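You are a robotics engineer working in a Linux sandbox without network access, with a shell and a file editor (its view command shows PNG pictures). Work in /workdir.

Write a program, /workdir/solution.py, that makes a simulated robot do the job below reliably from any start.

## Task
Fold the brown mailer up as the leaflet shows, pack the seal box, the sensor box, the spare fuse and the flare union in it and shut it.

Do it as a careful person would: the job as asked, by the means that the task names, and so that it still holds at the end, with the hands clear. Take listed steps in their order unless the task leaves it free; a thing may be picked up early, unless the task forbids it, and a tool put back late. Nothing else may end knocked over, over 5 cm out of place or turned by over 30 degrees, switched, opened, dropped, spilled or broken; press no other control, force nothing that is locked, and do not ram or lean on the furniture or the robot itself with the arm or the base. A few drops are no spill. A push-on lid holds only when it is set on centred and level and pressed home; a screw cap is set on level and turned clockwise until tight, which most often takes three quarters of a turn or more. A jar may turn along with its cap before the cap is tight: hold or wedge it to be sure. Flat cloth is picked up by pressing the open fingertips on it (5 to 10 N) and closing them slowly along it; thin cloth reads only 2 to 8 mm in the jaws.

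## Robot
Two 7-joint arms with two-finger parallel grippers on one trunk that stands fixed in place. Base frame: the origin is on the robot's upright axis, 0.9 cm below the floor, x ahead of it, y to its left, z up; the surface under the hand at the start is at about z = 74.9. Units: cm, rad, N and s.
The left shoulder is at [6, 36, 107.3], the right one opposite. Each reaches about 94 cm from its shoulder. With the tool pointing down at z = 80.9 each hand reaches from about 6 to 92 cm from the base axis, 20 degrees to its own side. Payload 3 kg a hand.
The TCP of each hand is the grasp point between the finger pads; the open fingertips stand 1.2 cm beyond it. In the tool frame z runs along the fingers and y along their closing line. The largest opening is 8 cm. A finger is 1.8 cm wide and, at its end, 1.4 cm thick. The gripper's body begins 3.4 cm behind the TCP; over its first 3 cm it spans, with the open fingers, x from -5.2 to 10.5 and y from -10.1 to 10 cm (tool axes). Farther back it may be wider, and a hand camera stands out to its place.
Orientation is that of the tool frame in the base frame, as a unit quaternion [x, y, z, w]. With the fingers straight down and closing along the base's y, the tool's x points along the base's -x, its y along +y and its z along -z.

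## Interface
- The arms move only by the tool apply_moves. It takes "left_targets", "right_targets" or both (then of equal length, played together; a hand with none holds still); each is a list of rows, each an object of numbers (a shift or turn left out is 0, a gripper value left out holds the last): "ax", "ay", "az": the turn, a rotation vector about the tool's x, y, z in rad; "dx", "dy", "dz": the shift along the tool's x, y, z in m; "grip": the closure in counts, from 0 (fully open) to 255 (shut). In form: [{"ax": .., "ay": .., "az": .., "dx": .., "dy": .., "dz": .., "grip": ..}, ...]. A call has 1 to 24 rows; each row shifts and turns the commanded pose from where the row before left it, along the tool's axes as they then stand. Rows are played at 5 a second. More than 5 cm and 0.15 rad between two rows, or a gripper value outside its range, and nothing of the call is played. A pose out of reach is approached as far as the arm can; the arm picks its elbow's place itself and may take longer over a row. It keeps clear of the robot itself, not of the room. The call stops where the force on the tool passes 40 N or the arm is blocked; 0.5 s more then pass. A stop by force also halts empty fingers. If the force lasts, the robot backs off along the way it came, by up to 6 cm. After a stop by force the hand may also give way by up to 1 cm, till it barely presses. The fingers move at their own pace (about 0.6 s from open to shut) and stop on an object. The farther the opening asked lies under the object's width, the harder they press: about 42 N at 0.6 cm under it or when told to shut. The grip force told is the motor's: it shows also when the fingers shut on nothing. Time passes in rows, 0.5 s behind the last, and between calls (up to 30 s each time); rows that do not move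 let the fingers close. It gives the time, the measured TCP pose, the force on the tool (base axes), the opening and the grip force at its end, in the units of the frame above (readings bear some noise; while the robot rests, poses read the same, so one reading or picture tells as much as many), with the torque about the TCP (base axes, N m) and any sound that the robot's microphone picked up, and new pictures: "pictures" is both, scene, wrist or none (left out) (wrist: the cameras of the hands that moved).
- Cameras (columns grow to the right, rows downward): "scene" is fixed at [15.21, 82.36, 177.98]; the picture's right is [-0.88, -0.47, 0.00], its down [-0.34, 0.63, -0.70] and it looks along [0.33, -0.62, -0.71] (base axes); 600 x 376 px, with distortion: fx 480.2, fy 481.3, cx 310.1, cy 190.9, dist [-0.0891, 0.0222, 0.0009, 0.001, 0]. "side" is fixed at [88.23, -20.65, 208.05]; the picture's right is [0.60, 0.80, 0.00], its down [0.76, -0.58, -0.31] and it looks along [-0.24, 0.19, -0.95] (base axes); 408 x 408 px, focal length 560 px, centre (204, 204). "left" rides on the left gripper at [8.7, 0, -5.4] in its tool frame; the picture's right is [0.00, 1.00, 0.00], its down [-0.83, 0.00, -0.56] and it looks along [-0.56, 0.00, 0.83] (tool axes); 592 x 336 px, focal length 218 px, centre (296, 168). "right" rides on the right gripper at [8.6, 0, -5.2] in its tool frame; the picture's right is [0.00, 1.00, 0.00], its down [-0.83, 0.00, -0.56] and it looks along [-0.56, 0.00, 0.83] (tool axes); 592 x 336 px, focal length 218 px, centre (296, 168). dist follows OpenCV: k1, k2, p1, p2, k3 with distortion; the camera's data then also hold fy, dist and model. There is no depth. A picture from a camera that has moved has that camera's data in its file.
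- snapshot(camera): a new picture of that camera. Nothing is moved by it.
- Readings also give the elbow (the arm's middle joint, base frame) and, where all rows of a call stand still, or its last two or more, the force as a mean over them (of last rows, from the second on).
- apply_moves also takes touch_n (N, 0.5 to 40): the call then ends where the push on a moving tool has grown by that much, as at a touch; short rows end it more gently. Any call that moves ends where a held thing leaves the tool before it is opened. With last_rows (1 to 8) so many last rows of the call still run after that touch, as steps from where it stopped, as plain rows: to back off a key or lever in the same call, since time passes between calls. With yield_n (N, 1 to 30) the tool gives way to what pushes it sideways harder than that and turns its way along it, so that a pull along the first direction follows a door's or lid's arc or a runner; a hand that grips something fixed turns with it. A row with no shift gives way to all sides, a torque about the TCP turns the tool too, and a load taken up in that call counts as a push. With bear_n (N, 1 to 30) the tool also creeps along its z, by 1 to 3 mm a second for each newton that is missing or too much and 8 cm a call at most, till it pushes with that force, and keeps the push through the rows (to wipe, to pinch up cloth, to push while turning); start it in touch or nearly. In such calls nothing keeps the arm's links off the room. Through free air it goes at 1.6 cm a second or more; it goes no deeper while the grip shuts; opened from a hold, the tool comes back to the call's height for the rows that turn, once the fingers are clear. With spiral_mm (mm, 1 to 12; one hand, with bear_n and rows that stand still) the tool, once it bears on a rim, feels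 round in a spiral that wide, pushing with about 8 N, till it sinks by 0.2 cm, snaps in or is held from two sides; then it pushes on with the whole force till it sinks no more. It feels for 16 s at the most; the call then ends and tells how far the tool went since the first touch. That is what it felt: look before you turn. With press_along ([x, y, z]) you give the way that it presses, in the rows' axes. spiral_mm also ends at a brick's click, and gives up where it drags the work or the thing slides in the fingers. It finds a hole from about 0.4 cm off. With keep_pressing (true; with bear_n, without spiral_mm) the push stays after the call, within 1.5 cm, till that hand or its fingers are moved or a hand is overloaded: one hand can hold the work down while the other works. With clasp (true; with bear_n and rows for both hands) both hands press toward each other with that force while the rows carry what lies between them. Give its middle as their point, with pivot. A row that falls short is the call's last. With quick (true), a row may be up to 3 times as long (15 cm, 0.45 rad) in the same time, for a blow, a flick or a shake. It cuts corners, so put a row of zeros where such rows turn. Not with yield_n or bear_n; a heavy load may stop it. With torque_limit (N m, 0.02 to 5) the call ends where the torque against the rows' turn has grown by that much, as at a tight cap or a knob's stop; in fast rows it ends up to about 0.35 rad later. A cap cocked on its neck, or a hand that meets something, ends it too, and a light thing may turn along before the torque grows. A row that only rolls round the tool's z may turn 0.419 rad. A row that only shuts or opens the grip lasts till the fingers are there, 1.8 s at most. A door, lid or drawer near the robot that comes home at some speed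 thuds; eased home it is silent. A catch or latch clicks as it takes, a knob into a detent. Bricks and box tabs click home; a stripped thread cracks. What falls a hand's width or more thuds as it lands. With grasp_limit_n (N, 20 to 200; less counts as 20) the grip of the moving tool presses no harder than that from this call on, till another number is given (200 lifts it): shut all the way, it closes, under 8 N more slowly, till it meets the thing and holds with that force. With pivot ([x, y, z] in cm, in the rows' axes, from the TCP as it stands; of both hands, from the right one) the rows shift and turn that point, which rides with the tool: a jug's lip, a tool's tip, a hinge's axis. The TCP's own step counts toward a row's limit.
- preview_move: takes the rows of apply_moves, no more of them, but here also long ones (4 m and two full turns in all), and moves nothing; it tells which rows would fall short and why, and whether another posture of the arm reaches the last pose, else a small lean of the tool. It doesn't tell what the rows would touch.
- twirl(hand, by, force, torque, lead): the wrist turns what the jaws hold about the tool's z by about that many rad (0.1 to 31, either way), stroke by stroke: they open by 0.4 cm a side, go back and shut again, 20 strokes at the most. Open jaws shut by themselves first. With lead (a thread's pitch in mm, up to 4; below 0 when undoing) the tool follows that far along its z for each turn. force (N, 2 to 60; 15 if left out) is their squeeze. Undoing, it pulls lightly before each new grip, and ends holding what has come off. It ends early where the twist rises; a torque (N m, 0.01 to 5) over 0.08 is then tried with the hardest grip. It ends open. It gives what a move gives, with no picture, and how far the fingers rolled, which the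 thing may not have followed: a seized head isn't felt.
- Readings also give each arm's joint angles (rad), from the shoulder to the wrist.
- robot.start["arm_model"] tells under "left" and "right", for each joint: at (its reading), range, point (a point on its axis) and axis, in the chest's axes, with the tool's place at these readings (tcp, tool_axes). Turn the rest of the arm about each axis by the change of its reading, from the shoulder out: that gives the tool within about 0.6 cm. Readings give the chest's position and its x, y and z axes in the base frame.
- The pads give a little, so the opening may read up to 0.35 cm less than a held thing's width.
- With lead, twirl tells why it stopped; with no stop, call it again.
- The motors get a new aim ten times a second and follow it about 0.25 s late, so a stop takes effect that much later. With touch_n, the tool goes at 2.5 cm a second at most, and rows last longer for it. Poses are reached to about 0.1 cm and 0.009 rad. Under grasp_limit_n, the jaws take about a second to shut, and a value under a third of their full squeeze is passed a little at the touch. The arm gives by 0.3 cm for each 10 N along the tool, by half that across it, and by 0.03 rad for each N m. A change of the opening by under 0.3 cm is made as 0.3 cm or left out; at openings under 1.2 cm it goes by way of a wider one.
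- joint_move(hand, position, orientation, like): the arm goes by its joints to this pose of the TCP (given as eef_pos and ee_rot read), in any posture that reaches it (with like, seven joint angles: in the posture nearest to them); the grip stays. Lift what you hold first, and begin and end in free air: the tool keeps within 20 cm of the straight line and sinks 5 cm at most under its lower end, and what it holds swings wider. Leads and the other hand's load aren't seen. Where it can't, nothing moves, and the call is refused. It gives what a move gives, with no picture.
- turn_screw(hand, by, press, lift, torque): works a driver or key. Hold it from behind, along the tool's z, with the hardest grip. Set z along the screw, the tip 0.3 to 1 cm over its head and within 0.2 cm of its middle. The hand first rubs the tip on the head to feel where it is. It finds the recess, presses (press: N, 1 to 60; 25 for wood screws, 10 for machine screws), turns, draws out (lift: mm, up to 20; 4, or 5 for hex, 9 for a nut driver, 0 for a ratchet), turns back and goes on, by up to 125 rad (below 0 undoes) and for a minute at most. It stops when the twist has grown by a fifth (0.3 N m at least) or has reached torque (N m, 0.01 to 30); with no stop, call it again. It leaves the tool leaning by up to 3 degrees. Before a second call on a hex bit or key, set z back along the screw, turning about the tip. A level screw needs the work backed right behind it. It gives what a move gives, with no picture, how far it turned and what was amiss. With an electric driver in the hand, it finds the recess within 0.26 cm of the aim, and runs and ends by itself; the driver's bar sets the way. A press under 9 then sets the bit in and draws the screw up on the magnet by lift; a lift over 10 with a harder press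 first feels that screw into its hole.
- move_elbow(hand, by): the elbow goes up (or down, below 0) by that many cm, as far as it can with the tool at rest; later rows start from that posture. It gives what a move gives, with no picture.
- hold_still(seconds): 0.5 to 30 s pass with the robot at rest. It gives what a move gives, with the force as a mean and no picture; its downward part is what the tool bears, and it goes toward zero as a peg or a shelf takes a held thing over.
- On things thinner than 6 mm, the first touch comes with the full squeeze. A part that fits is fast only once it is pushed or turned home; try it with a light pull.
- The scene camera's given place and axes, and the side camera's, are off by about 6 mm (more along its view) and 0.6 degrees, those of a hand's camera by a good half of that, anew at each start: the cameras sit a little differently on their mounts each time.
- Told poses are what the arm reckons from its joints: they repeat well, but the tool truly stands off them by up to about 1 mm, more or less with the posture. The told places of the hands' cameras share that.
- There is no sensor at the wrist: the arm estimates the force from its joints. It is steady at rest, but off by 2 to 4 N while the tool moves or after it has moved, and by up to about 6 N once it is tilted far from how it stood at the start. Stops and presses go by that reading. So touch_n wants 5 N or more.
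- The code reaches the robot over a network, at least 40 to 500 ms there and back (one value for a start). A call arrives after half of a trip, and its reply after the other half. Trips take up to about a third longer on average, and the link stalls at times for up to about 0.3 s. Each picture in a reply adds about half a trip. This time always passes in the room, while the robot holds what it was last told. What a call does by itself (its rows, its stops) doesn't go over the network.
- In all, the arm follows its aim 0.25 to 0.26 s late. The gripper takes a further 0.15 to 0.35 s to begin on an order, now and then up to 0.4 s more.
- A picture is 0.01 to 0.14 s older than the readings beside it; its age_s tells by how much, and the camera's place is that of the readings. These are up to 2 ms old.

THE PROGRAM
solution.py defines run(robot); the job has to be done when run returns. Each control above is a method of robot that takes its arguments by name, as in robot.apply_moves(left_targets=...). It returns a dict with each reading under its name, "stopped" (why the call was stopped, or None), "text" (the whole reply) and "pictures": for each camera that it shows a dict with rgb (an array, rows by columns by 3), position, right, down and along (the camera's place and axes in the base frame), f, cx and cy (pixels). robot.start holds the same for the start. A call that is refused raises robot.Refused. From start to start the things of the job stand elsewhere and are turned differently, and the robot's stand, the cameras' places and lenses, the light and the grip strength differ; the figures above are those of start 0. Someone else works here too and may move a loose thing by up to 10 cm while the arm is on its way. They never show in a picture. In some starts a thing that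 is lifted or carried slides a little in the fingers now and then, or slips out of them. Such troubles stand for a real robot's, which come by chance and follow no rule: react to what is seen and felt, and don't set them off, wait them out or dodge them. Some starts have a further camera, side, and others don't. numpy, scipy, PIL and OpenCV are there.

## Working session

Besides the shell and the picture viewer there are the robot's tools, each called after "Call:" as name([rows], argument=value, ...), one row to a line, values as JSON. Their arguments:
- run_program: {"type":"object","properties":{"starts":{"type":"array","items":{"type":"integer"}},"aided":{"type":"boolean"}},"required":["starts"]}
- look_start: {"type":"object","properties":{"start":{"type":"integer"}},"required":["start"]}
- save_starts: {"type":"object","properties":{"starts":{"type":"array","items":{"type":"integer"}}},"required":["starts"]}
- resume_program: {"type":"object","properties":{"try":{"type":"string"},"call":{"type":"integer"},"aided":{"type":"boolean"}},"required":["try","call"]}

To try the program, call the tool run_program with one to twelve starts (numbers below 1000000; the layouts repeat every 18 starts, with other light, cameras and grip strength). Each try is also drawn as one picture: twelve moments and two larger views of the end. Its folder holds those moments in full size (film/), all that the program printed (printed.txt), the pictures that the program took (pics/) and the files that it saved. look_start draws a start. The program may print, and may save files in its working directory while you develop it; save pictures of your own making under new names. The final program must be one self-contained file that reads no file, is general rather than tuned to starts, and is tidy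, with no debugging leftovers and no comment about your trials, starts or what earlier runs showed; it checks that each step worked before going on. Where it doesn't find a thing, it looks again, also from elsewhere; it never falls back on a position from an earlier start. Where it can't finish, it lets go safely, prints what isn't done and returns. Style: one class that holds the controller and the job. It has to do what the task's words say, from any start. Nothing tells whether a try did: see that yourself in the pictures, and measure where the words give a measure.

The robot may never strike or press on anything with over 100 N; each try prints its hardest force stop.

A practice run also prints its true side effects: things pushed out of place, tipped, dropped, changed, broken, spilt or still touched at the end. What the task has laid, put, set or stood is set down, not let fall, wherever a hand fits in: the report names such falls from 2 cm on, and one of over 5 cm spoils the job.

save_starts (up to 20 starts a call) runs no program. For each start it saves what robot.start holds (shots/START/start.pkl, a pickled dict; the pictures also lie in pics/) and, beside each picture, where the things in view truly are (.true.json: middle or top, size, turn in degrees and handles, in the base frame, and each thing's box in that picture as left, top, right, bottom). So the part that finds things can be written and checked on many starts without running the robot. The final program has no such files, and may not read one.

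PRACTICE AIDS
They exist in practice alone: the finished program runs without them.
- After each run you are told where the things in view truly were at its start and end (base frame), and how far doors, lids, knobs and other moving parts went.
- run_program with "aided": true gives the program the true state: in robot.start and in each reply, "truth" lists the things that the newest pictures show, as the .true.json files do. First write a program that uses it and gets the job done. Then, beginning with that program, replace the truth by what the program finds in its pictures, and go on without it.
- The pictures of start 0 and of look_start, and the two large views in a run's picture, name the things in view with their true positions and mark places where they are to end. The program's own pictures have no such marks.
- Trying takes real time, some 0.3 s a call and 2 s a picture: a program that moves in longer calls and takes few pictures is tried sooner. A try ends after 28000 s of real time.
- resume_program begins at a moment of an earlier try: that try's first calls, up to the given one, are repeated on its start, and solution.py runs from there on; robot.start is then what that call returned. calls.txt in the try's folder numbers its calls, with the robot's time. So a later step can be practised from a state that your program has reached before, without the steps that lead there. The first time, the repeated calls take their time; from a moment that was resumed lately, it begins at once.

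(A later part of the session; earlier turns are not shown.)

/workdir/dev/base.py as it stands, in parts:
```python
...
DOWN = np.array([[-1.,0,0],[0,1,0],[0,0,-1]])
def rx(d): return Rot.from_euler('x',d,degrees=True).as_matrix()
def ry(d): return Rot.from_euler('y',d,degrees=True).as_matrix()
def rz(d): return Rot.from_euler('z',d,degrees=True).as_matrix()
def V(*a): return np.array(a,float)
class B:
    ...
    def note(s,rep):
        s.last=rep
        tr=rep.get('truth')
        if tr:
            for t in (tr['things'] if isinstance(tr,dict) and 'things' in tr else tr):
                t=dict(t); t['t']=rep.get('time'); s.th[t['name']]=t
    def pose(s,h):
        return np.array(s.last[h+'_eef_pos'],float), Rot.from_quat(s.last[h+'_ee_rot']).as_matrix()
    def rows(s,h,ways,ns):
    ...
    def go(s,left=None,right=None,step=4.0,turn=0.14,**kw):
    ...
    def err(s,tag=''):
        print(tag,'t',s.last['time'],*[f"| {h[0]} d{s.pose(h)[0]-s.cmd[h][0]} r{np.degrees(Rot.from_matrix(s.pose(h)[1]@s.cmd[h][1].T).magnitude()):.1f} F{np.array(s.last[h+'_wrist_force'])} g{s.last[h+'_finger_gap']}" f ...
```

View /workdir/v/a.png

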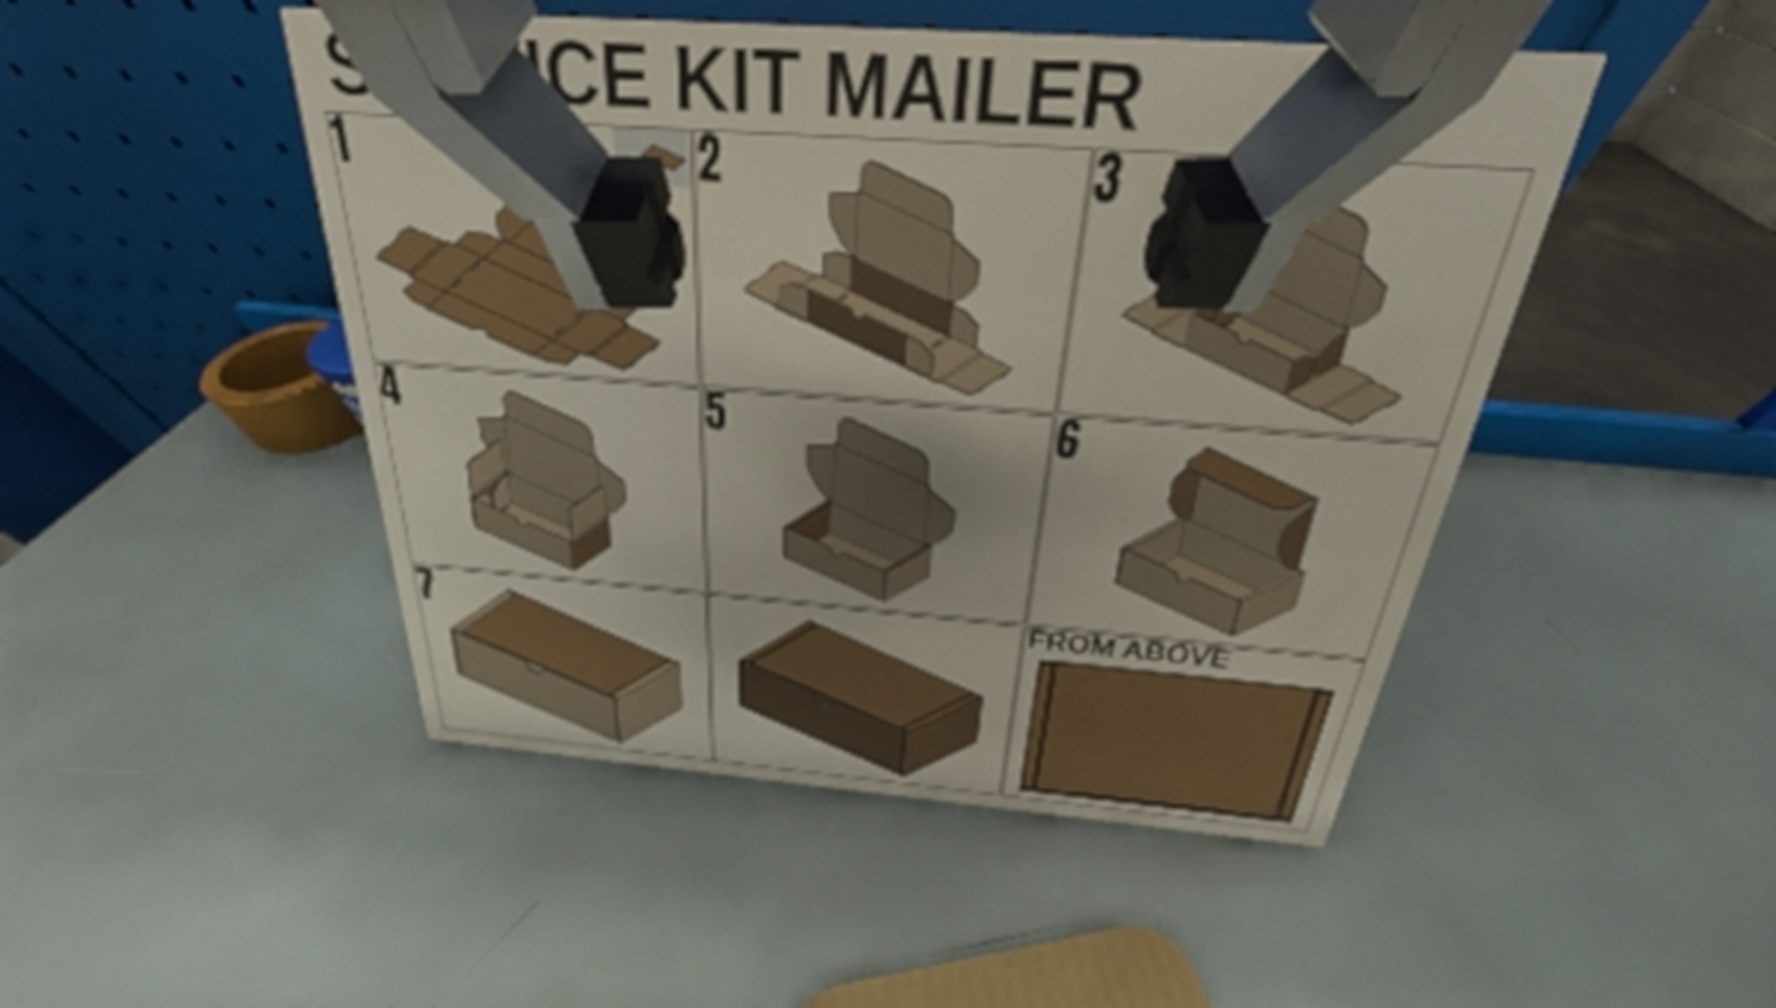

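View /workdir/v/b.png

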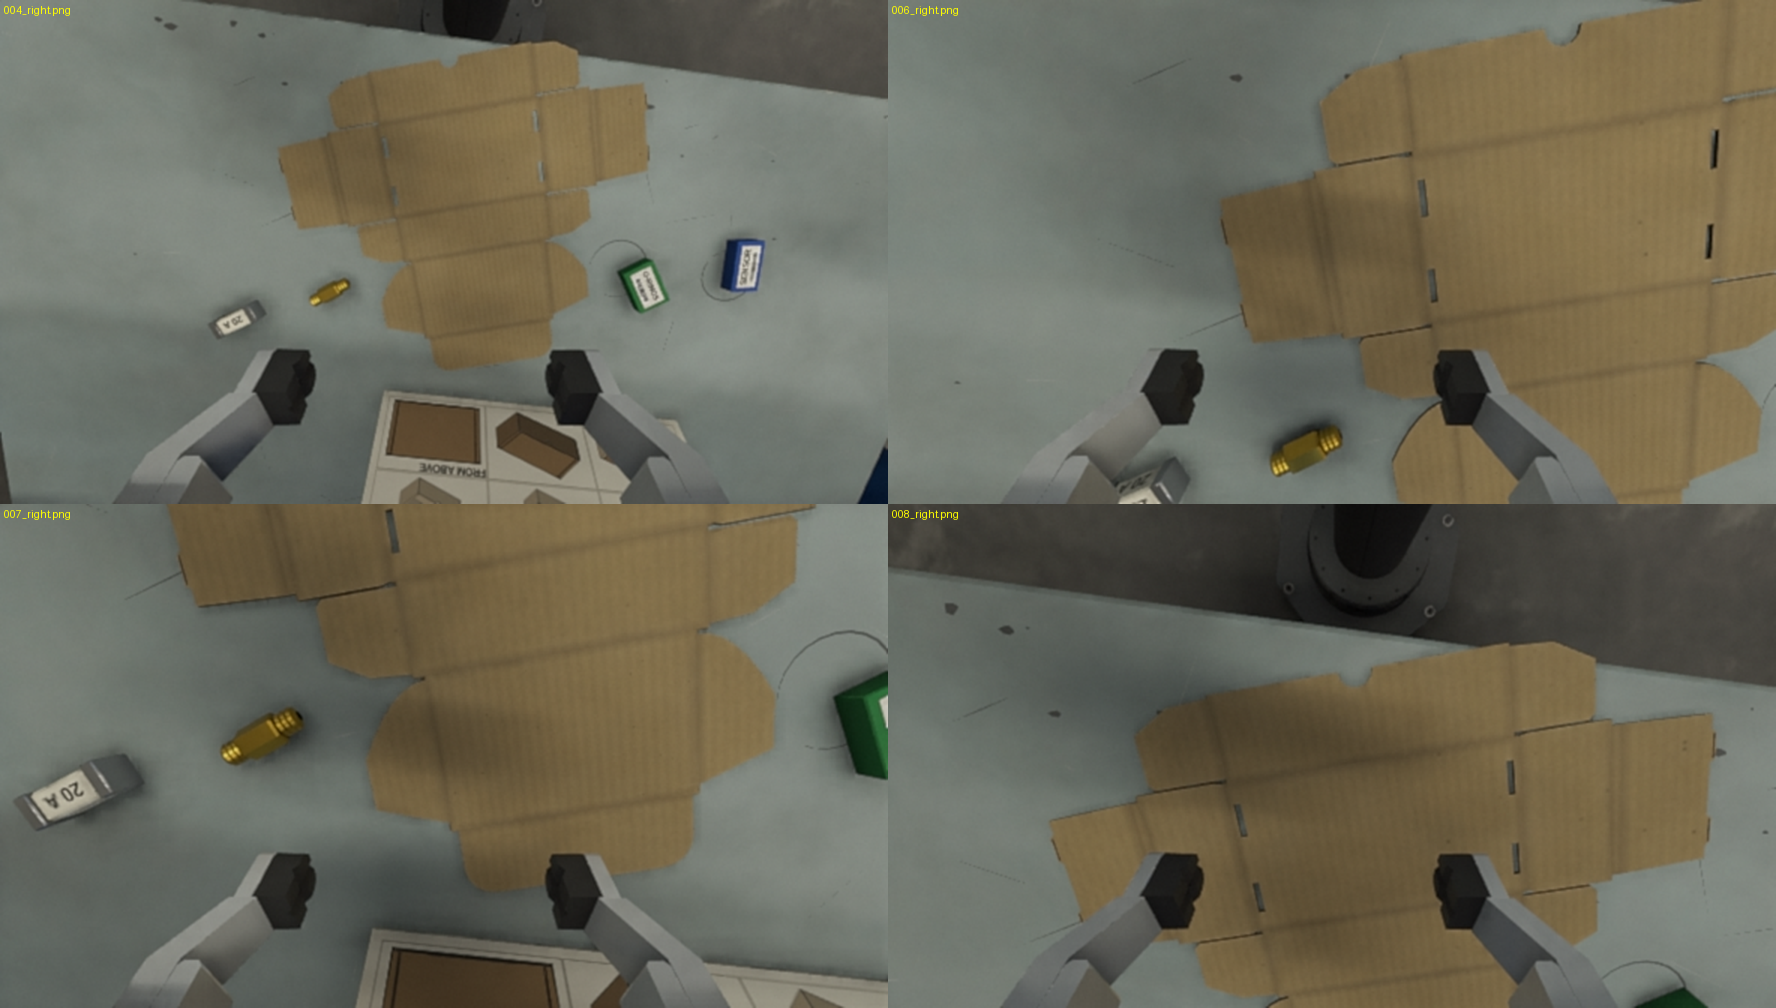

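View /workdir/v/c.png

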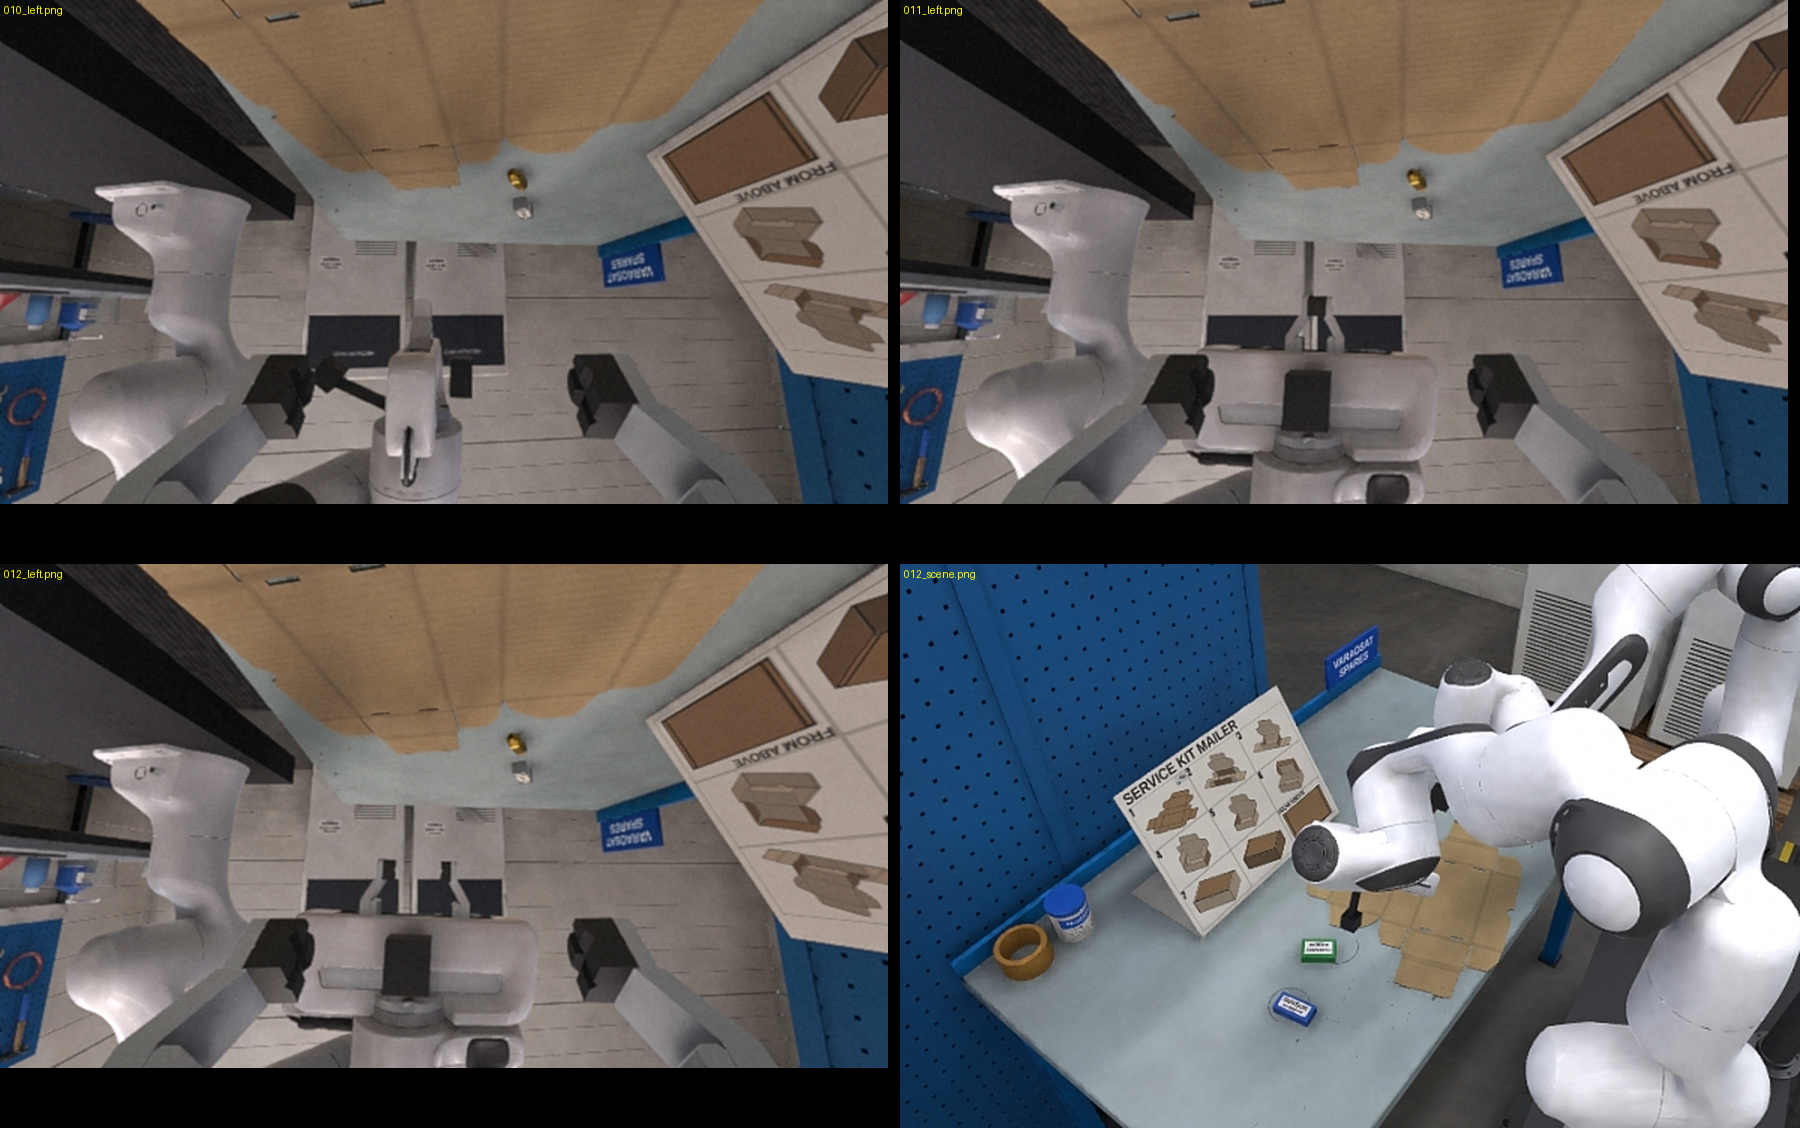

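```bash
cd /workdir; python3 - <<'EOF'
s=open('dev/base.py').read()
s=s.replace("""        s.last=rep
        tr=""","""        s.last=rep
        s.log.append({k:v for k,v in rep.items() if k!='arm_model'})
        tr=""")
s+='''
    def save(s):
        pickle.dump(s.log,open('log.pkl','wb'))
    def frame(s):
        m=s.th['brown mailer']; s.c=np.array(m['centre']); s.c[2]=m['foot_top_z'][0]; s.Rm=rz(m['yaw'])
    def W(s,x,y,z): return s.c+s.Rm@V(x,y,z)
    def ang(s,tag='',cams=('side',)):
        seen={}
        for c in cams:
            rep=s.r.snapshot(camera=c); keep=s.last; s.note(rep); s.last=keep
            for t in rep['truth']: seen[t['name']]=t
        m=s.th['brown mailer']
        ab=lambda n:''.join(w[0] for w in n.split()[2:])
        print(tag,m['centre'],m['yaw'],m['tilt'],' '.join(f"{ab(n)}={t['now']:.0f}" for n,t in sorted(seen.items()) if 'now' in t))
    def sync(s,*hs):
        for h in hs or ('left','right'): s.cmd[h]=s.pose(h)
'''
open('dev/base.py','w').write(s)
EOF
cat > dev/e2.py <<'EOF'
def run(robot):
    b=B(robot); b.frame()
    try: job(b)
    finally: b.save()
def job(b):
    # inset of the leaflet
    b.go(left=(V(84,12,100),ry(-10)@DOWN),pictures='wrist'); b.err(); b.sync()
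    Rl=rz(-90)@ry(-25)@DOWN
    b.go(left=(V(50,20,100),DOWN))
    b.go(right=(V(50,-6,84),DOWN,0),left=(V(50,14,84),Rl),pictures='wrist'); b.err(); b.sync()
    b.go(right=(V(50,-6,84),rz(90)@DOWN,3))
    for y in (-2,1,4,7):
        rep=b.go(right=(V(50,y,84),rz(90)@DOWN,3),left=(V(50,14,84),Rl),pictures='wrist'); b.err(y); b.sync()
        print([l for l in rep['text'].split('\n') if not l.startswith(('left_','right_','chest','time','left j','right j'))])
    RL=b.Rm@DOWN      # camera toward -x_m (left)
    RR=b.Rm@rz(180)@DOWN
    b.go(left=(b.W(-8,0,6),RL,4),right=(b.W(8,-12,6),RR,8)); b.err(); b.sync()
    b.go(left=(b.W(-8,0,2),RL,4)); 
    rep=b.go(left=[(None,None)]*5,bear_n=12,keep_pressing=True); b.err('hold'); print(rep['text'][-400:]); print(b.pose('left')[0]-b.c)
    # right hand: outer finger's pad against the front edge
    T=b.Rm@rx(4)@b.Rm.T@RR
    def tcp(y,z,R=T):   # place of the inner tip corner of the finger on the -y_m side
        sgn=np.sign((b.Rm.T@R)[1,1])
        return b.W(7,y,z)-R@V(0,-4*sgn,1.2)
    b.go(right=(tcp(-15.3,0.6),T)); b.err('above')
    for z in (0.3,0.2,0.1,0.0,-0.1):
        b.go(right=[(tcp(-15.3,z),T)]*3); b.err(z)
    b.go(right=(tcp(-15.3,0.05),T))
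    for y in (-14.8,-14.6,-14.5,-14.4,-14.3):
        b.go(right=[(tcp(y,0.05),T)]*3); b.err(y)
    b.ang('pressed',('right',))
    def arc(a,r): return (tcp(-5.67-r*np.cos(np.radians(a)),0.05+r*np.sin(np.radians(a))),T)
    print(b.th['brown mailer'])
    for y in (-12,-11.8,-11.6,-11.5,-11.4,-11.3):
        b.go(right=[(tcp(y,0.05),T)]*3); b.err(y)
    b.ang('pressed',('right',))
    b.go(right=[arc(a,5.6) for a in (3,6,9,12,15)]); b.err(); b.ang('15',('right',))
    b.go(right=[arc(a,r) for a,r in ((20,5.5),(25,5.4),(30,5.3))]); b.err(); b.ang('30',('right',))
    b.go(right=[arc(a,r) for a,r in ((40,5.1),(50,5),(60,4.8))]); b.err(); b.ang('60',('right',))
    b.go(right=[arc(a,r) for a,r in ((70,4.6),(80,4.5),(90,4.5))]); b.err(); b.ang('90',('right',))
    b.go(right=[arc(a,4.5) for a in (80,70,60,50,40,30)]); b.err(); b.ang('back',('right','left','side'))
    b.go(right=[arc(a,4.5) for a in (40,60,80,90,100,110,120)]); b.err(); b.ang('120',('right','left'))
    b.go(right=[arc(a,4.5) for a in (100,80,70,60,50,40,30)]); b.err(); b.ang('back',('right','left'))
    b.r.hold_still(seconds=10); b.ang('10s',('right','left'))
EOF
cat dev/base.py dev/e2.py > solution.py
```

```text
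(no output)
```

Call:
run_program(starts=[0], aided=true)

```text
start 0: the program ran to its end; ended at 71 s after 52 calls; force stops 2, the hardest at 122 N; side effects: kit mailer is still touched; picture: runs/003_start0/film.png
truly, at the start (base frame, cm): brown mailer middle [43.8, -5.4, 75.0], turned -80.0 degrees; seal box middle [59.6, 18.1, 75.8], turned 28.0 degrees; brown mailer inside top [44.2, -5.3, 75.2], turned -80.0 degrees; sensor box middle [56.8, 30.5, 75.8], turned -178.0 degrees; spare fuse middle [64.4, -35.0, 76.1], turned -64.0 degrees; flare union middle [60.7, -22.6, 75.8], turned 119.0 degrees; brown mailer right back ear middle [54.2, -15.8, 75.0], turned to 0.0 degrees (shut 90.0, open 0.0); brown mailer right inner wall middle [47.1, -24.4, 75.0], turned to 0.0 degrees (shut 90.0, open 0.0); brown mailer right wall top middle [46.5, -21.3, 75.0], turned to 0.0 degrees (shut 90.0, open 0.0); brown mailer right outer wall middle [46.0, -18.0, 75.0], turned to -0.0 degrees (shut 90.0, open 0.0); brown mailer right lid wing middle [62.5, -13.2, 75.0], turned to 0.0 degrees (shut 90.0, open 0.0); brown mailer left back ear middle [50.1, 7.8, 75.0], turned to 0.0 degrees (shut 90.0, open 0.0); brown mailer back wall middle [52.3, -4.0, 75.0], turned to -0.0 degrees (shut 90.0, open 0.0); brown mailer left lid wing middle [58.9, 8.2, 75.0], turned to 0.0 degrees (shut 90.0, open 0.0); brown mailer right front ear middle [37.5, -18.6, 75.0], turned to -0.0 degrees (shut 90.0, open 0.0); brown mailer left inner wall middle [40.6, 13.6, 75.0], turned to 0.0 degrees (shut 90.0, open 0.0)
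truly, at the end (base frame, cm): brown mailer middle [44.2, -5.5, 75.0], turned -80.0 degrees; seal box middle [59.6, 18.1, 75.8], turned 28.0 degrees; brown mailer inside top [44.6, -5.4, 75.2], turned -80.0 degrees; sensor box middle [56.8, 30.5, 75.8], turned -178.0 degrees; spare fuse middle [64.4, -35.0, 76.1], turned -64.0 degrees; flare union middle [60.7, -22.6, 75.8], turned 119.0 degrees; brown mailer left outer wall middle [42.0, 7.1, 75.0], turned to 0.0 degrees (shut 90.0, open 0.0); brown mailer right front ear middle [38.0, -18.7, 75.0], turned to 0.0 degrees (shut 90.0, open 0.0); brown mailer left wall top middle [41.4, 10.4, 75.0], turned to -0.0 degrees (shut 90.0, open 0.0); brown mailer front wall middle [35.8, -7.0, 75.0], turned to 0.1 degrees (shut 90.0, open 0.0); brown mailer left front ear middle [33.8, 4.9, 75.0], turned to 0.0 degrees (shut 90.0, open 0.0); brown mailer right outer wall middle [46.4, -18.1, 75.0], turned to 0.0 degrees (shut 90.0, open 0.0); brown mailer left back ear middle [50.5, 7.8, 75.0], turned to 0.0 degrees (shut 90.0, open 0.0); brown mailer left inner wall middle [40.9, 13.6, 75.0], turned to -0.0 degrees (shut 90.0, open 0.0); brown mailer right wall top middle [47.0, -21.3, 75.0], turned to -0.0 degrees (shut 90.0, open 0.0); brown mailer back wall middle [52.7, -4.0, 75.0], turned to -0.0 degrees (shut 90.0, open 0.0)
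truly, parts that move: brown mailer right back ear turns from 90 (shut) to 0 (open) degrees: 0 at the start, 0 to 0 on the way, 0 at the end; brown mailer right inner wall turns from 90 (shut) to 0 (open) degrees: 0 at the start, 0 to 0 on the way, 0 at the end; brown mailer right wall top turns from 90 (shut) to 0 (open) degrees: 0 at the start, 0 to 0 on the way, -0 at the end; brown mailer right outer wall turns from 90 (shut) to 0 (open) degrees: -0 at the start, -0 to -0 on the way, 0 at the end; brown mailer right lid wing turns from 90 (shut) to 0 (open) degrees: 0 at the start, 0 to 0 on the way, 0 at the end; brown mailer left back ear turns from 90 (shut) to 0 (open) degrees: 0 at the start, 0 to 0 on the way, 0 at the end; brown mailer back wall turns from 90 (shut) to 0 (open) degrees: -0 at the start, -0 to -0 on the way, -0 at the end; brown mailer left lid wing turns from 90 (shut) to 0 (open) degrees: 0 at the start, 0 to 0 on the way, 0 at the end
 now the measured one
-12 t 39.6 | l d[ 0.01 -0.17 -0.47] r0.1 F[0.3 0.3 1. ] g4.0 | r d[0. 0. 0.] r0.0 F[-1.4 -0.8  5.9] g7.97
STOP stopped in row 3 (right hand): the force on the tool passed its limit at 50 N (the readings are from after the stop); the commanded pose is now the measured one
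-11.8 t 40.7 | l d[ 0.01 -0.17 -0.48] r0.2 F[1.  0.7 1.8] g4.0 | r d[0. 0. 0.] r0.0 F[ 0.  -0.3  3.2] g7.97
-11.6 t 42.0 | l d[-0.   -0.18 -0.48] r0.2 F[0.6 1.  1.7] g4.0 | r d[-0.04 -0.05  0.01] r0.3 F[-1.6 -1.8  3.8] g7.99
-11.5 t 43.2 | l d[-0.   -0.18 -0.48] r0.2 F[0.8 1.  1.5] g4.0 | r d[-0.13 -0.06  0.01] r0.3 F[-3.1 -2.7  3.3] g8.01
-11.4 t 44.5 | l d[-0.   -0.18 -0.48] r0.2 F[0.6 0.9 1.7] g4.0 | r d[-0.04 -0.07  0.02] r0.3 F[-2.2 -1.7  2.5] g8.01
-11.3 t 45.7 | l d[-0.   -0.18 -0.48] r0.2 F[0.9 0.8 1.5] g4.0 | r d[-0.12 -0.06  0.02] r0.3 F[-3.3 -2.6  2.3] g8.01
pressed [44.0, -5.4, 75.0] -80.0 0 bw=-0 fw=-0 lbe=0 lfe=0 liw=-0 low=0 lwt=-0 rfe=0 row=0 rwt=-0
 t 47.6 | l d[-0.   -0.18 -0.48] r0.2 F[0.9 1.  1.4] g4.0 | r d[-0.01 -0.02  0.  ] r0.1 F[-0.7 -1.1 -1.4] g7.99
15 [44.1, -5.4, 75.0] -80.0 0 bw=-0 fw=0 lbe=0 lfe=0 liw=-0 low=0 lwt=-0 rfe=0 row=0 rwt=-0
 t 49.1 | l d[ 0.01 -0.17 -0.48] r0.2 F[1.5 0.8 0.8] g4.0 | r d[-0.01 -0.05 -0.03] r0.1 F[-1.2 -1.4 -0.8] g7.99
30 [44.1, -5.4, 75.0] -80.0 0 bw=-0 fw=0 lbe=0 lfe=0 liw=-0 low=0 lwt=-0 rfe=0 row=0 rwt=-0
 t 50.6 | l d[-0.   -0.18 -0.48] r0.2 F[0.9 0.8 2. ] g4.0 | r d[-0.03 -0.04 -0.03] r0.1 F[-2.8 -0.8  0.2] g7.99
60 [44.1, -5.4, 75.0] -80.0 0 bw=-0 fw=0 lbe=0 lfe=0 liw=-0 low=0 lwt=-0 rfe=0 row=0 rwt=-0
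 t 52.1 | l d[-0.   -0.18 -0.48] r0.2 F[ 1.  -0.3  0.5] g4.0 | r d[-0.03 -0.07 -0.03] r0.1 F[-2.1 -0.1  0.4] g7.99
90 [44.2, -5.4, 75.0] -80.0 0 bw=-0 fw=0 lbe=0 lfe=0 liw=-0 low=0 lwt=-0 rfe=0 row=0 rwt=-0
 t 54.2 | l d[-0.   -0.18 -0.48] r0.1 F[1.1 0.1 0.5] g4.0 | r d[-0.05  0.02 -0.01] r0.1 F[ 0.4 -0.7  1.7] g7.99
back [44.2, -5.4, 75.0] -80.0 0 bw=-0 fw=0 lbe=0 lfe=0 liw=-0 low=0 lwt=-0 rfe=0 row=0 rwt=-0
 t 57.0 | l d[ 0.01 -0.18 -0.48] r0.2 F[0.3 0.6 0.7] g4.0 | r d[-0.04 -0.06 -0.  ] r0.1 F[-1.1 -0.2  2.7] g7.99
120 [44.2, -5.5, 75.0] -80.0 0 fw=0 lbe=0 lfe=0 liw=-0 low=0 lwt=-0 rbe=0 rfe=0 row=0 rwt=-0
 t 59.5 | l d[-0.   -0.18 -0.47] r0.2 F[-0.2  0.9  0.4] g4.0 | r d[-0.02 -0.04  0.08] r0.1 F[-0.1 -0.9  1.6] g7.99
back [44.2, -5.5, 75.0] -80.0 0 bw=-0 fw=0 lbe=0 lfe=0 liw=-0 low=0 lwt=-0 rfe=0 row=0 rwt=-0
10s [44.2, -5.5, 75.0] -80.0 0 bw=-0 fw=0 lbe=0 lfe=0 liw=-0 low=0 lwt=-0 rfe=0 row=0 rwt=-0
```

```bash
cd /workdir; head -42 runs/003_start0/printed.txt | cut -c1-260; P=runs/003_start0/pics; ls $P | grep png | head -20 | tr '\n' ' '; python3 -c "
from PIL import Image
im=Image.open('$P/001_left.png').rotate(180); im.resize((im.width*2,im.height*2),Image.LANCZOS).save('v/a.png')"
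```

```text
 t 2.4 | l d[0.03 0.07 0.03] r0.3 F[ 0.   1.3 -0.3] g8.01 | r d[-0.02  0.01  0.01] r0.0 F[-0.5 -1.1 -0.7] g8.01
 t 8.2 | l d[ 0.04 -0.13 -0.17] r0.4 F[-1.2  0.   0.2] g8.01 | r d[0.02 0.09 0.01] r0.3 F[ 0.3 -1.7  0.9] g0.0
-2 t 12.2 | l d[-0.06  0.   -0.06] r0.2 F[-0.6  0.1  0.7] g8.01 | r d[ 0.04 -0.1  -0.07] r0.4 F[-1.6 -1.4  0.7] g2.99
[]
1 t 13.3 | l d[0.04 0.07 0.  ] r0.3 F[-0.9 -0.6 -0.2] g8.01 | r d[-0.02  0.    0.08] r0.1 F[-0.5 -1.1 -0.4] g2.99
[]
4 t 14.6 | l d[ 0.03 -0.05  0.02] r0.3 F[-1.9 -1.6  1.5] g8.01 | r d[-0.02 -0.01  0.05] r0.4 F[ 0.1 -1.7  0. ] g2.99
[]
7 t 16.5 | l d[ 0.19  0.42 -0.03] r1.0 F[-1.1 11.4 -0.7] g8.01 | r d[ 0.12 -0.36 -0.12] r1.1 F[ -0.3 -14.    1.6] g2.99
[]
 t 19.5 | l d[-0.24 -0.22 -0.13] r1.0 F[-0.3  0.5  0. ] g4.0 | r d[-0.05  0.46  0.49] r0.8 F[ 0.3 -0.7  0.1] g7.99
hold t 22.8 | l d[-0.02 -0.16 -0.49] r0.2 F[-2.1  2.5 10.2] g4.0 | r d[-0.02 -0.01  0.  ] r0.2 F[-0.1 -0.7  0. ] g7.99
mean force: [-0.12, -0.74, 0.07]
right_ft_torque: [-0.1, -0.03, -0.05]
right_finger_gap: 7.99
right_grip_force: 0.1
right_joint angles: [0.038, 0.086, 0.557, 2.873, -0.253, 0.215, -0.904]
right_elbow: [15.51, -31.3, 138.2]
left joints allow a turn about the tool's z of: [3.84, -3.316]
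chest position: [-0.01, -0.0, 107.3]
chest axes: [[1.0, 0.0, 0.0002], [0.0, 1.0, -0.0001], [-0.0002, 0.0001, 1.0]]
[-1.41  7.72  1.51]
above t 24.0 | l d[-0.01 -0.16 -0.49] r0.2 F[-2.1  3.4 12.4] g4.0 | r d[0.08 0.02 0.03] r0.2 F[-0.8 -0.6  1.7] g7.99
0.3 t 26.0 | l d[-0.   -0.17 -0.49] r0.2 F[-1.8  1.8 12.3] g4.0 | r d[ 0.02 -0.11  0.02] r0.2 F[-0.7 -0.4  1.4] g7.99
0.2 t 27.2 | l d[-0.   -0.17 -0.49] r0.2 F[-1.6  1.4 12. ] g4.0 | r d[ 0.01 -0.13  0.01] r0.2 F[-0.5 -0.5  1.4] g7.99
0.1 t 28.5 | l d[-0.   -0.17 -0.49] r0.2 F[-1.7  1.4 11.9] g4.0 | r d[ 0.   -0.12  0.01] r0.2 F[-0.4 -0.6  1.6] g7.99
0.0 t 29.8 | l d[-0.   -0.17 -0.49] r0.2 F[-1.6  1.3 11.8] g4.0 | r d[-0.02 -0.12  0.06] r0.1 F[ 1.  -0.3  6.1] g7.97
-0.1 t 31.0 | l d[-0.   -0.17 -0.49] r0.2 F[-1.6  1.2 12. ] g4.0 | r d[-0.04 -0.12  0.14] r0.5 F[ 4.8  0.4 15.2] g7.91
-14.8 t 33.2 | l d[-0.   -0.17 -0.49] r0.2 F[-1.4  1.3 11.8] g4.0 | r d[-0.14 -0.19  0.01] r0.3 F[-2.3 -1.4  5.1] g8.01
-14.6 t 34.4 | l d[-0.   -0.18 -0.49] r0.2 F[-1.1  1.2 11.4] g4.0 | r d[-0.14 -0.18  0.02] r0.3 F[-3.4 -1.8  6.2] g8.01
-14.5 t 35.8 | l d[-0.   -0.18 -0.49] r0.3 F[-1.7  1.6 12.5] g4.0 | r d[-0.24 -0.17  0.03] r0.4 F[-5.3 -0.7  6.2] g8.01
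-14.4 t 37.0 | l d[ 0.01 -0.18 -0.49] r0.2 F[-1.2  1.3 11.5] g4.0 | r d[-0.34 -0.17  0.01] r0.5 F[-6.6 -1.5  7.4] g8.01
-14.3 t 38.3 | l d[ 0.01 -0.18 -0.49] r0.3 F[-1.   1.3 11.5] g4.0 | r d[-0.43 -0.19 -0.01] r0.7 F[-7.7 -2.7  9.3] g8.01
pressed [43.9, -5.5, 75.0] -80.0 0 bw=0 fw=0 lbe=0 lfe=0 liw=-0 low=0 lwt=-0 rfe=0 row=-0 rwt=0
{'name': 'brown mailer', 'centre': [43.9, -5.5, 75.0], 'size': [19.6, 11.3, 0.3], 'yaw': -80.0, 'tilt': 0, 'foot_top_z': [74.9, 75.2], 't': None}
STOP stopped in row 2 (right hand): the force on the tool passed its limit at 122 N (the readings are from after the stop); the commanded pose is now the measured one
-12 t 39.6 | l d[ 0.01 -0.17 -0.47] r0.1 F[0.3 0.3 1. ] g4.0 | r d[0. 0. 0.] r0.0 F[-1.4 -0.8  5.9] g7.97
STOP stopped in row 3 (right hand): the force on the tool passed its limit at 50 N (the readings are from after the stop); the commanded pose is now the measured one
-11.8 t 40.7 | l d[ 0.01 -0.17 -0.48] r0.2 F[1.  0.7 1.8] g4.0 | r d[0. 0. 0.] r0.0 F[ 0.  -0.3  3.2] g7.97
-11.6 t 42.0 | l d[-0.   -0.18 -0.48] r0.2 F[0.6 1.  1.7] g4.0 | r d[-0.04 -0.05  0.01] r0.3 F[-1.6 -1.8  3.8] g7.99
-11.5 t 43.2 | l d[-0.   -0.18 -0.48] r0.2 F[0.8 1.  1.5] g4.0 | r d[-0.13 -0.06  0.01] r0.3 F[-3.1 -2.7  3.3] g8.01
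-11.4 t 44.5 | l d[-0.   -0.18 -0.48] r0.2 F[0.6 0.9 1.7] g4.0 | r d[-0.04 -0.07  0.02] r0.3 F[-2.2 -1.7  2.5] g8.01
000_left.png 000_right.png 000_scene.png 000_side.png 001_left.png 004_left.png 004_right.png 007_left.png 007_right.png 008_left.png 008_right.png 009_left.png 009_right.png 010_left.png 010_right.png 030_right.png 039_right.png 041_right.png 043_right.png 045_right.png 
```

View /workdir/runs/003_start0/film.png

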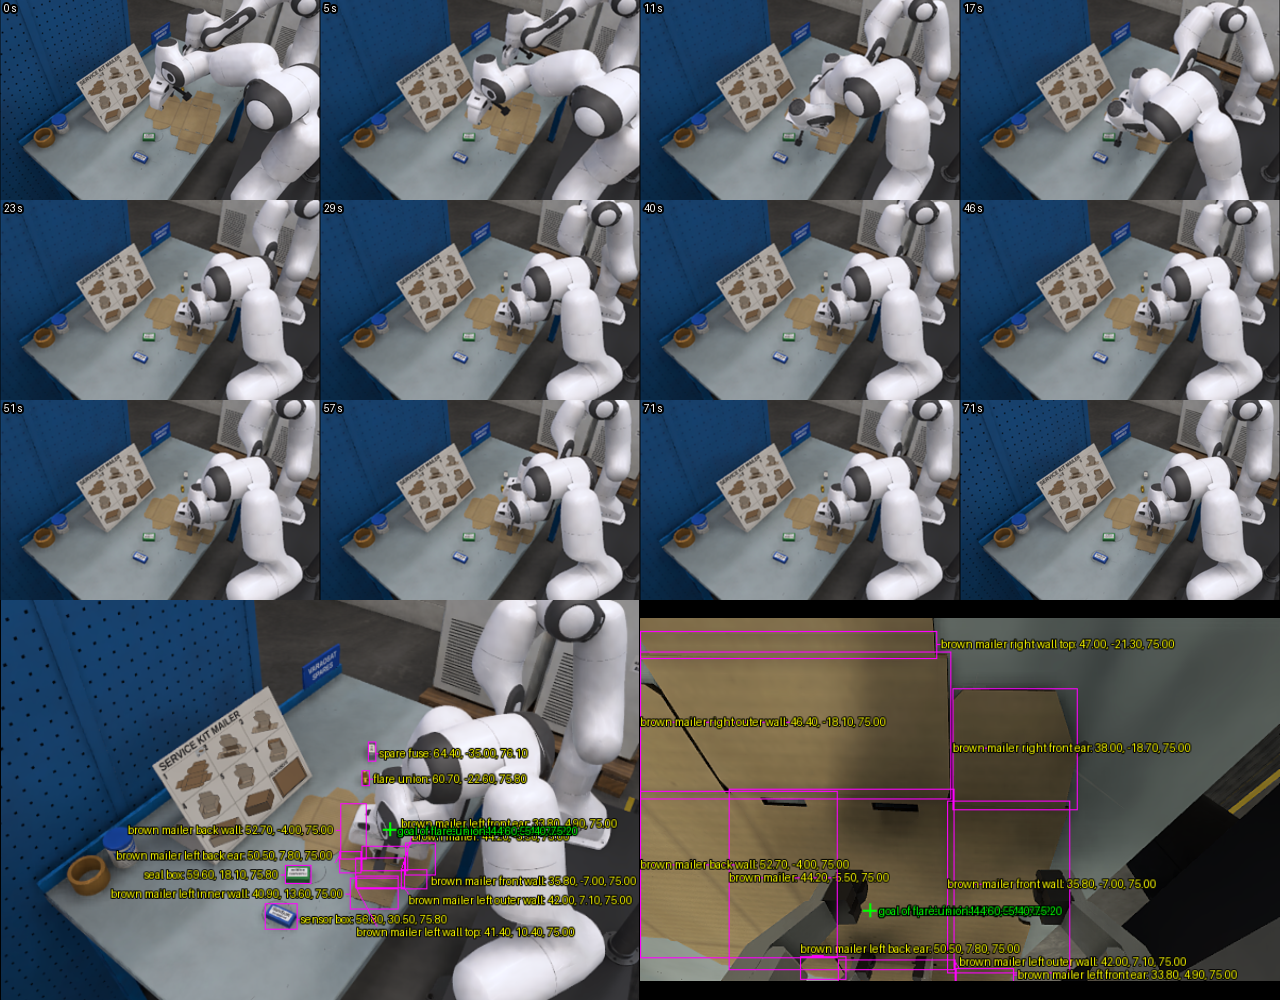

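View /workdir/v/a.png

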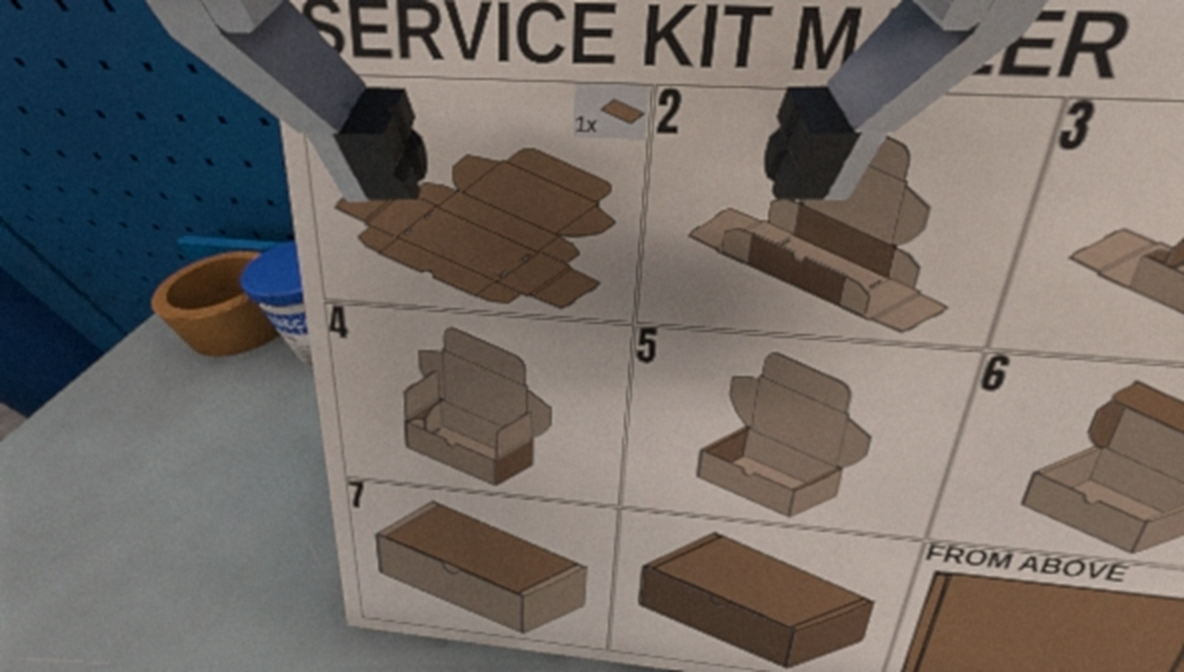

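```bash
cd /workdir; cat > dev/vis.py <<'EOF'
import numpy as np, cv2, pickle
from scipy.spatial.transform import Rotation as Rot
def project(p,X):
    d=np.asarray(X,float)-p['position']; z=d@p['along']; x=d@p['right']/z; y=d@p['down']/z
    if 'dist' in p:
        k1,k2,p1,p2,k3=p['dist']; r=x*x+y*y; k=1+k1*r+k2*r*r+k3*r**3
        x,y=x*k+2*p1*x*y+p2*(r+2*x*x), y*k+p1*(r+2*y*y)+2*p2*x*y
    u=p['cx']+p['f']*x-0.5; v=p['cy']+p.get('fy',p['f'])*y-0.5
    return np.stack([np.where(z>0,u,-1e3),np.where(z>0,v,-1e3)],-1)
def ortho(p,o,ex,ey,xr,yr,k,grid=1):
    xs=np.arange(xr[0],xr[1],1/k); ys=np.arange(yr[1],yr[0],-1/k)
    X=o+xs[None,:,None]*ex+ys[:,None,None]*ey
    uv=project(p,X).astype(np.float32)
    im=cv2.remap(p['rgb'],uv[...,0],uv[...,1],cv2.INTER_CUBIC)
    if grid:
        ov=im.copy()
        for x in range(int(np.ceil(xr[0])),int(xr[1])+1,grid):
            c=int(round((x-xr[0])*k)); cv2.line(ov,(c,0),(c,im.shape[0]),(255,255,0),1)
        for y in range(int(np.ceil(yr[0])),int(yr[1])+1,grid):
            r=int(round((yr[1]-y)*k)); cv2.line(ov,(0,r),(im.shape[1],r),(255,255,0),1)
        im=cv2.addWeighted(im,.75,ov,.25,0)
        for x in range(int(np.ceil(xr[0])),int(xr[1])+1,grid):
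            cv2.putText(im,str(x),(int((x-xr[0])*k),10),0,.35,(255,0,0),1)
        for y in range(int(np.ceil(yr[0])),int(yr[1])+1,grid):
            cv2.putText(im,str(y),(0,int((yr[1]-y)*k)),0,.35,(255,0,0),1)
    return im
def pose(r,h): return np.array(r[h+'_eef_pos']),Rot.from_quat(r[h+'_ee_rot']).as_matrix()
def save(f,im): cv2.imwrite(f,np.ascontiguousarray(im[...,::-1]))
EOF
python3 - <<'EOF'
import sys; sys.path.insert(0,'dev')
from vis import *
L=pickle.load(open('runs/003_start0/log.pkl','rb'))
L=[r for r in L if 'left' in (r.get('pictures') or {}) and 'left_eef_pos' in r]
print([(r['time'],r['right_eef_pos']) for r in L])
r=L[2]; p,R=pose(r,'right')
a=ortho(r['pictures']['left'],p,R[:,0],-R[:,2],(-8,13),(-3,13),36)
r=L[5]; p,R=pose(r,'right')
b=ortho(r['pictures']['left'],p-R[:,0]*0.9,R[:,1],-R[:,2],(-11,11),(-3,13),36)
save('v/a.png',np.hstack([a,b]))
EOF
```

```text
[(0.0, [55.94, -21.8, 98.41]), (2.4, [55.92, -21.79, 98.42]), (8.2, [50.02, -5.91, 84.01]), (12.2, [50.04, -2.1, 83.93]), (13.3, [49.98, 1.0, 84.08]), (14.6, [49.98, 3.99, 84.05]), (16.5, [50.12, 6.64, 83.88])]
```

View /workdir/v/a.png

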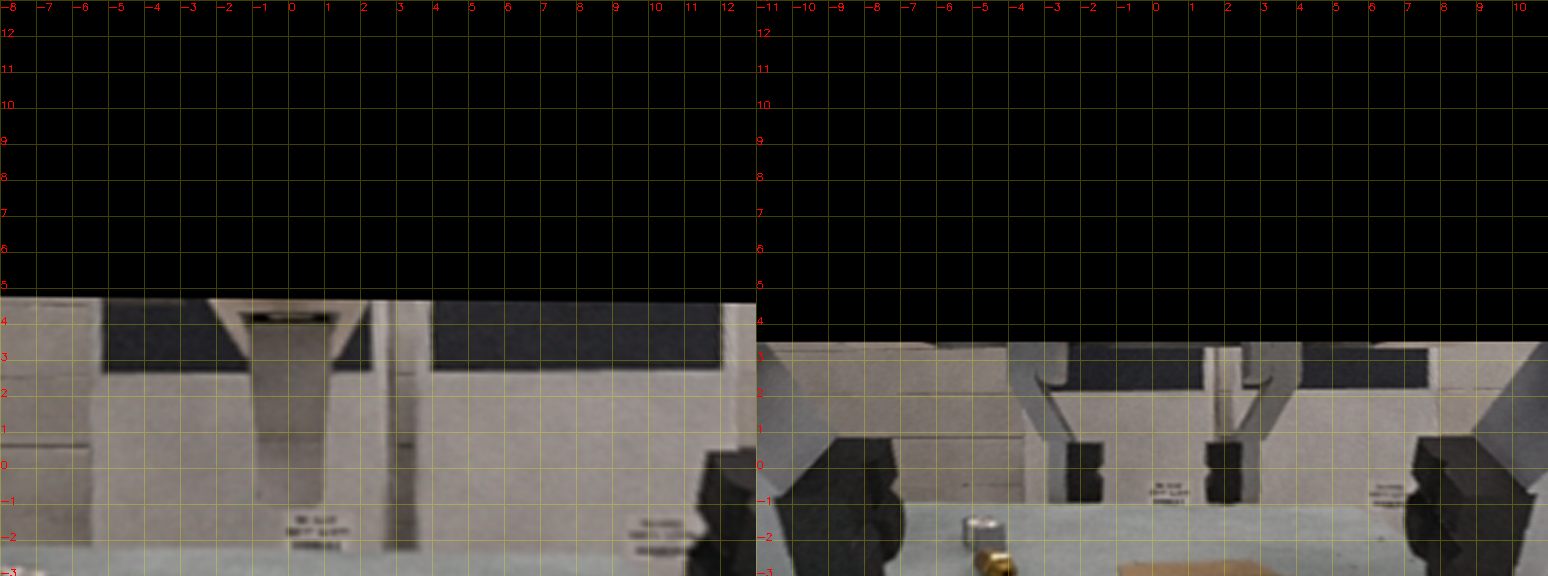

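```bash
cd /workdir; cat >> dev/vis.py <<'EOF'
import json
def load(f):
    p={k:(np.array(v) if isinstance(v,list) else v) for k,v in json.load(open(f+'.json')).items()}
    p['rgb']=np.ascontiguousarray(cv2.imread(f+'.png')[...,::-1]); return p
EOF
python3 - <<'EOF'
import sys; sys.path.insert(0,'dev')
from vis import *
s=pickle.load(open('shots/0/start.pkl','rb'))
p0,R0=pose(s,'right'); c=s['pictures']['right']; C0=np.stack([c['right'],c['down'],c['along']],1)
Rc=R0.T@C0; pc=R0.T@(c['position']-p0)
def hp(n):
    c=load(f'runs/002_start0/pics/{n}_right'); C=np.stack([c['right'],c['down'],c['along']],1); R=C@Rc.T; return c['position']-R@pc,R
p,R=hp('010'); a=ortho(load('runs/002_start0/pics/010_left'),p,R[:,0],-R[:,2],(-8,13),(-3,20),32)
p,R=hp('011'); b=ortho(load('runs/002_start0/pics/011_left'),p-R[:,0]*1.5,R[:,1],-R[:,2],(-12,12),(-3,20),32)
save('v/a.png',np.hstack([a,b]))
y=np.radians(-80); ex=np.array([np.cos(y),np.sin(y),0]); ey=np.array([-np.sin(y),np.cos(y),0]); o=np.array([43.8,-5.4,75.2])
a=ortho(load('runs/002_start0/pics/006_right'),o,ex,ey,(-3,24),(-13,13),34)
b=ortho(load('runs/002_start0/pics/007_right'),o,ex,ey,(-3,18),(4,30),34)
save('v/b.png',np.hstack([a,b]))
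EOF
```

```text
(no output)
```

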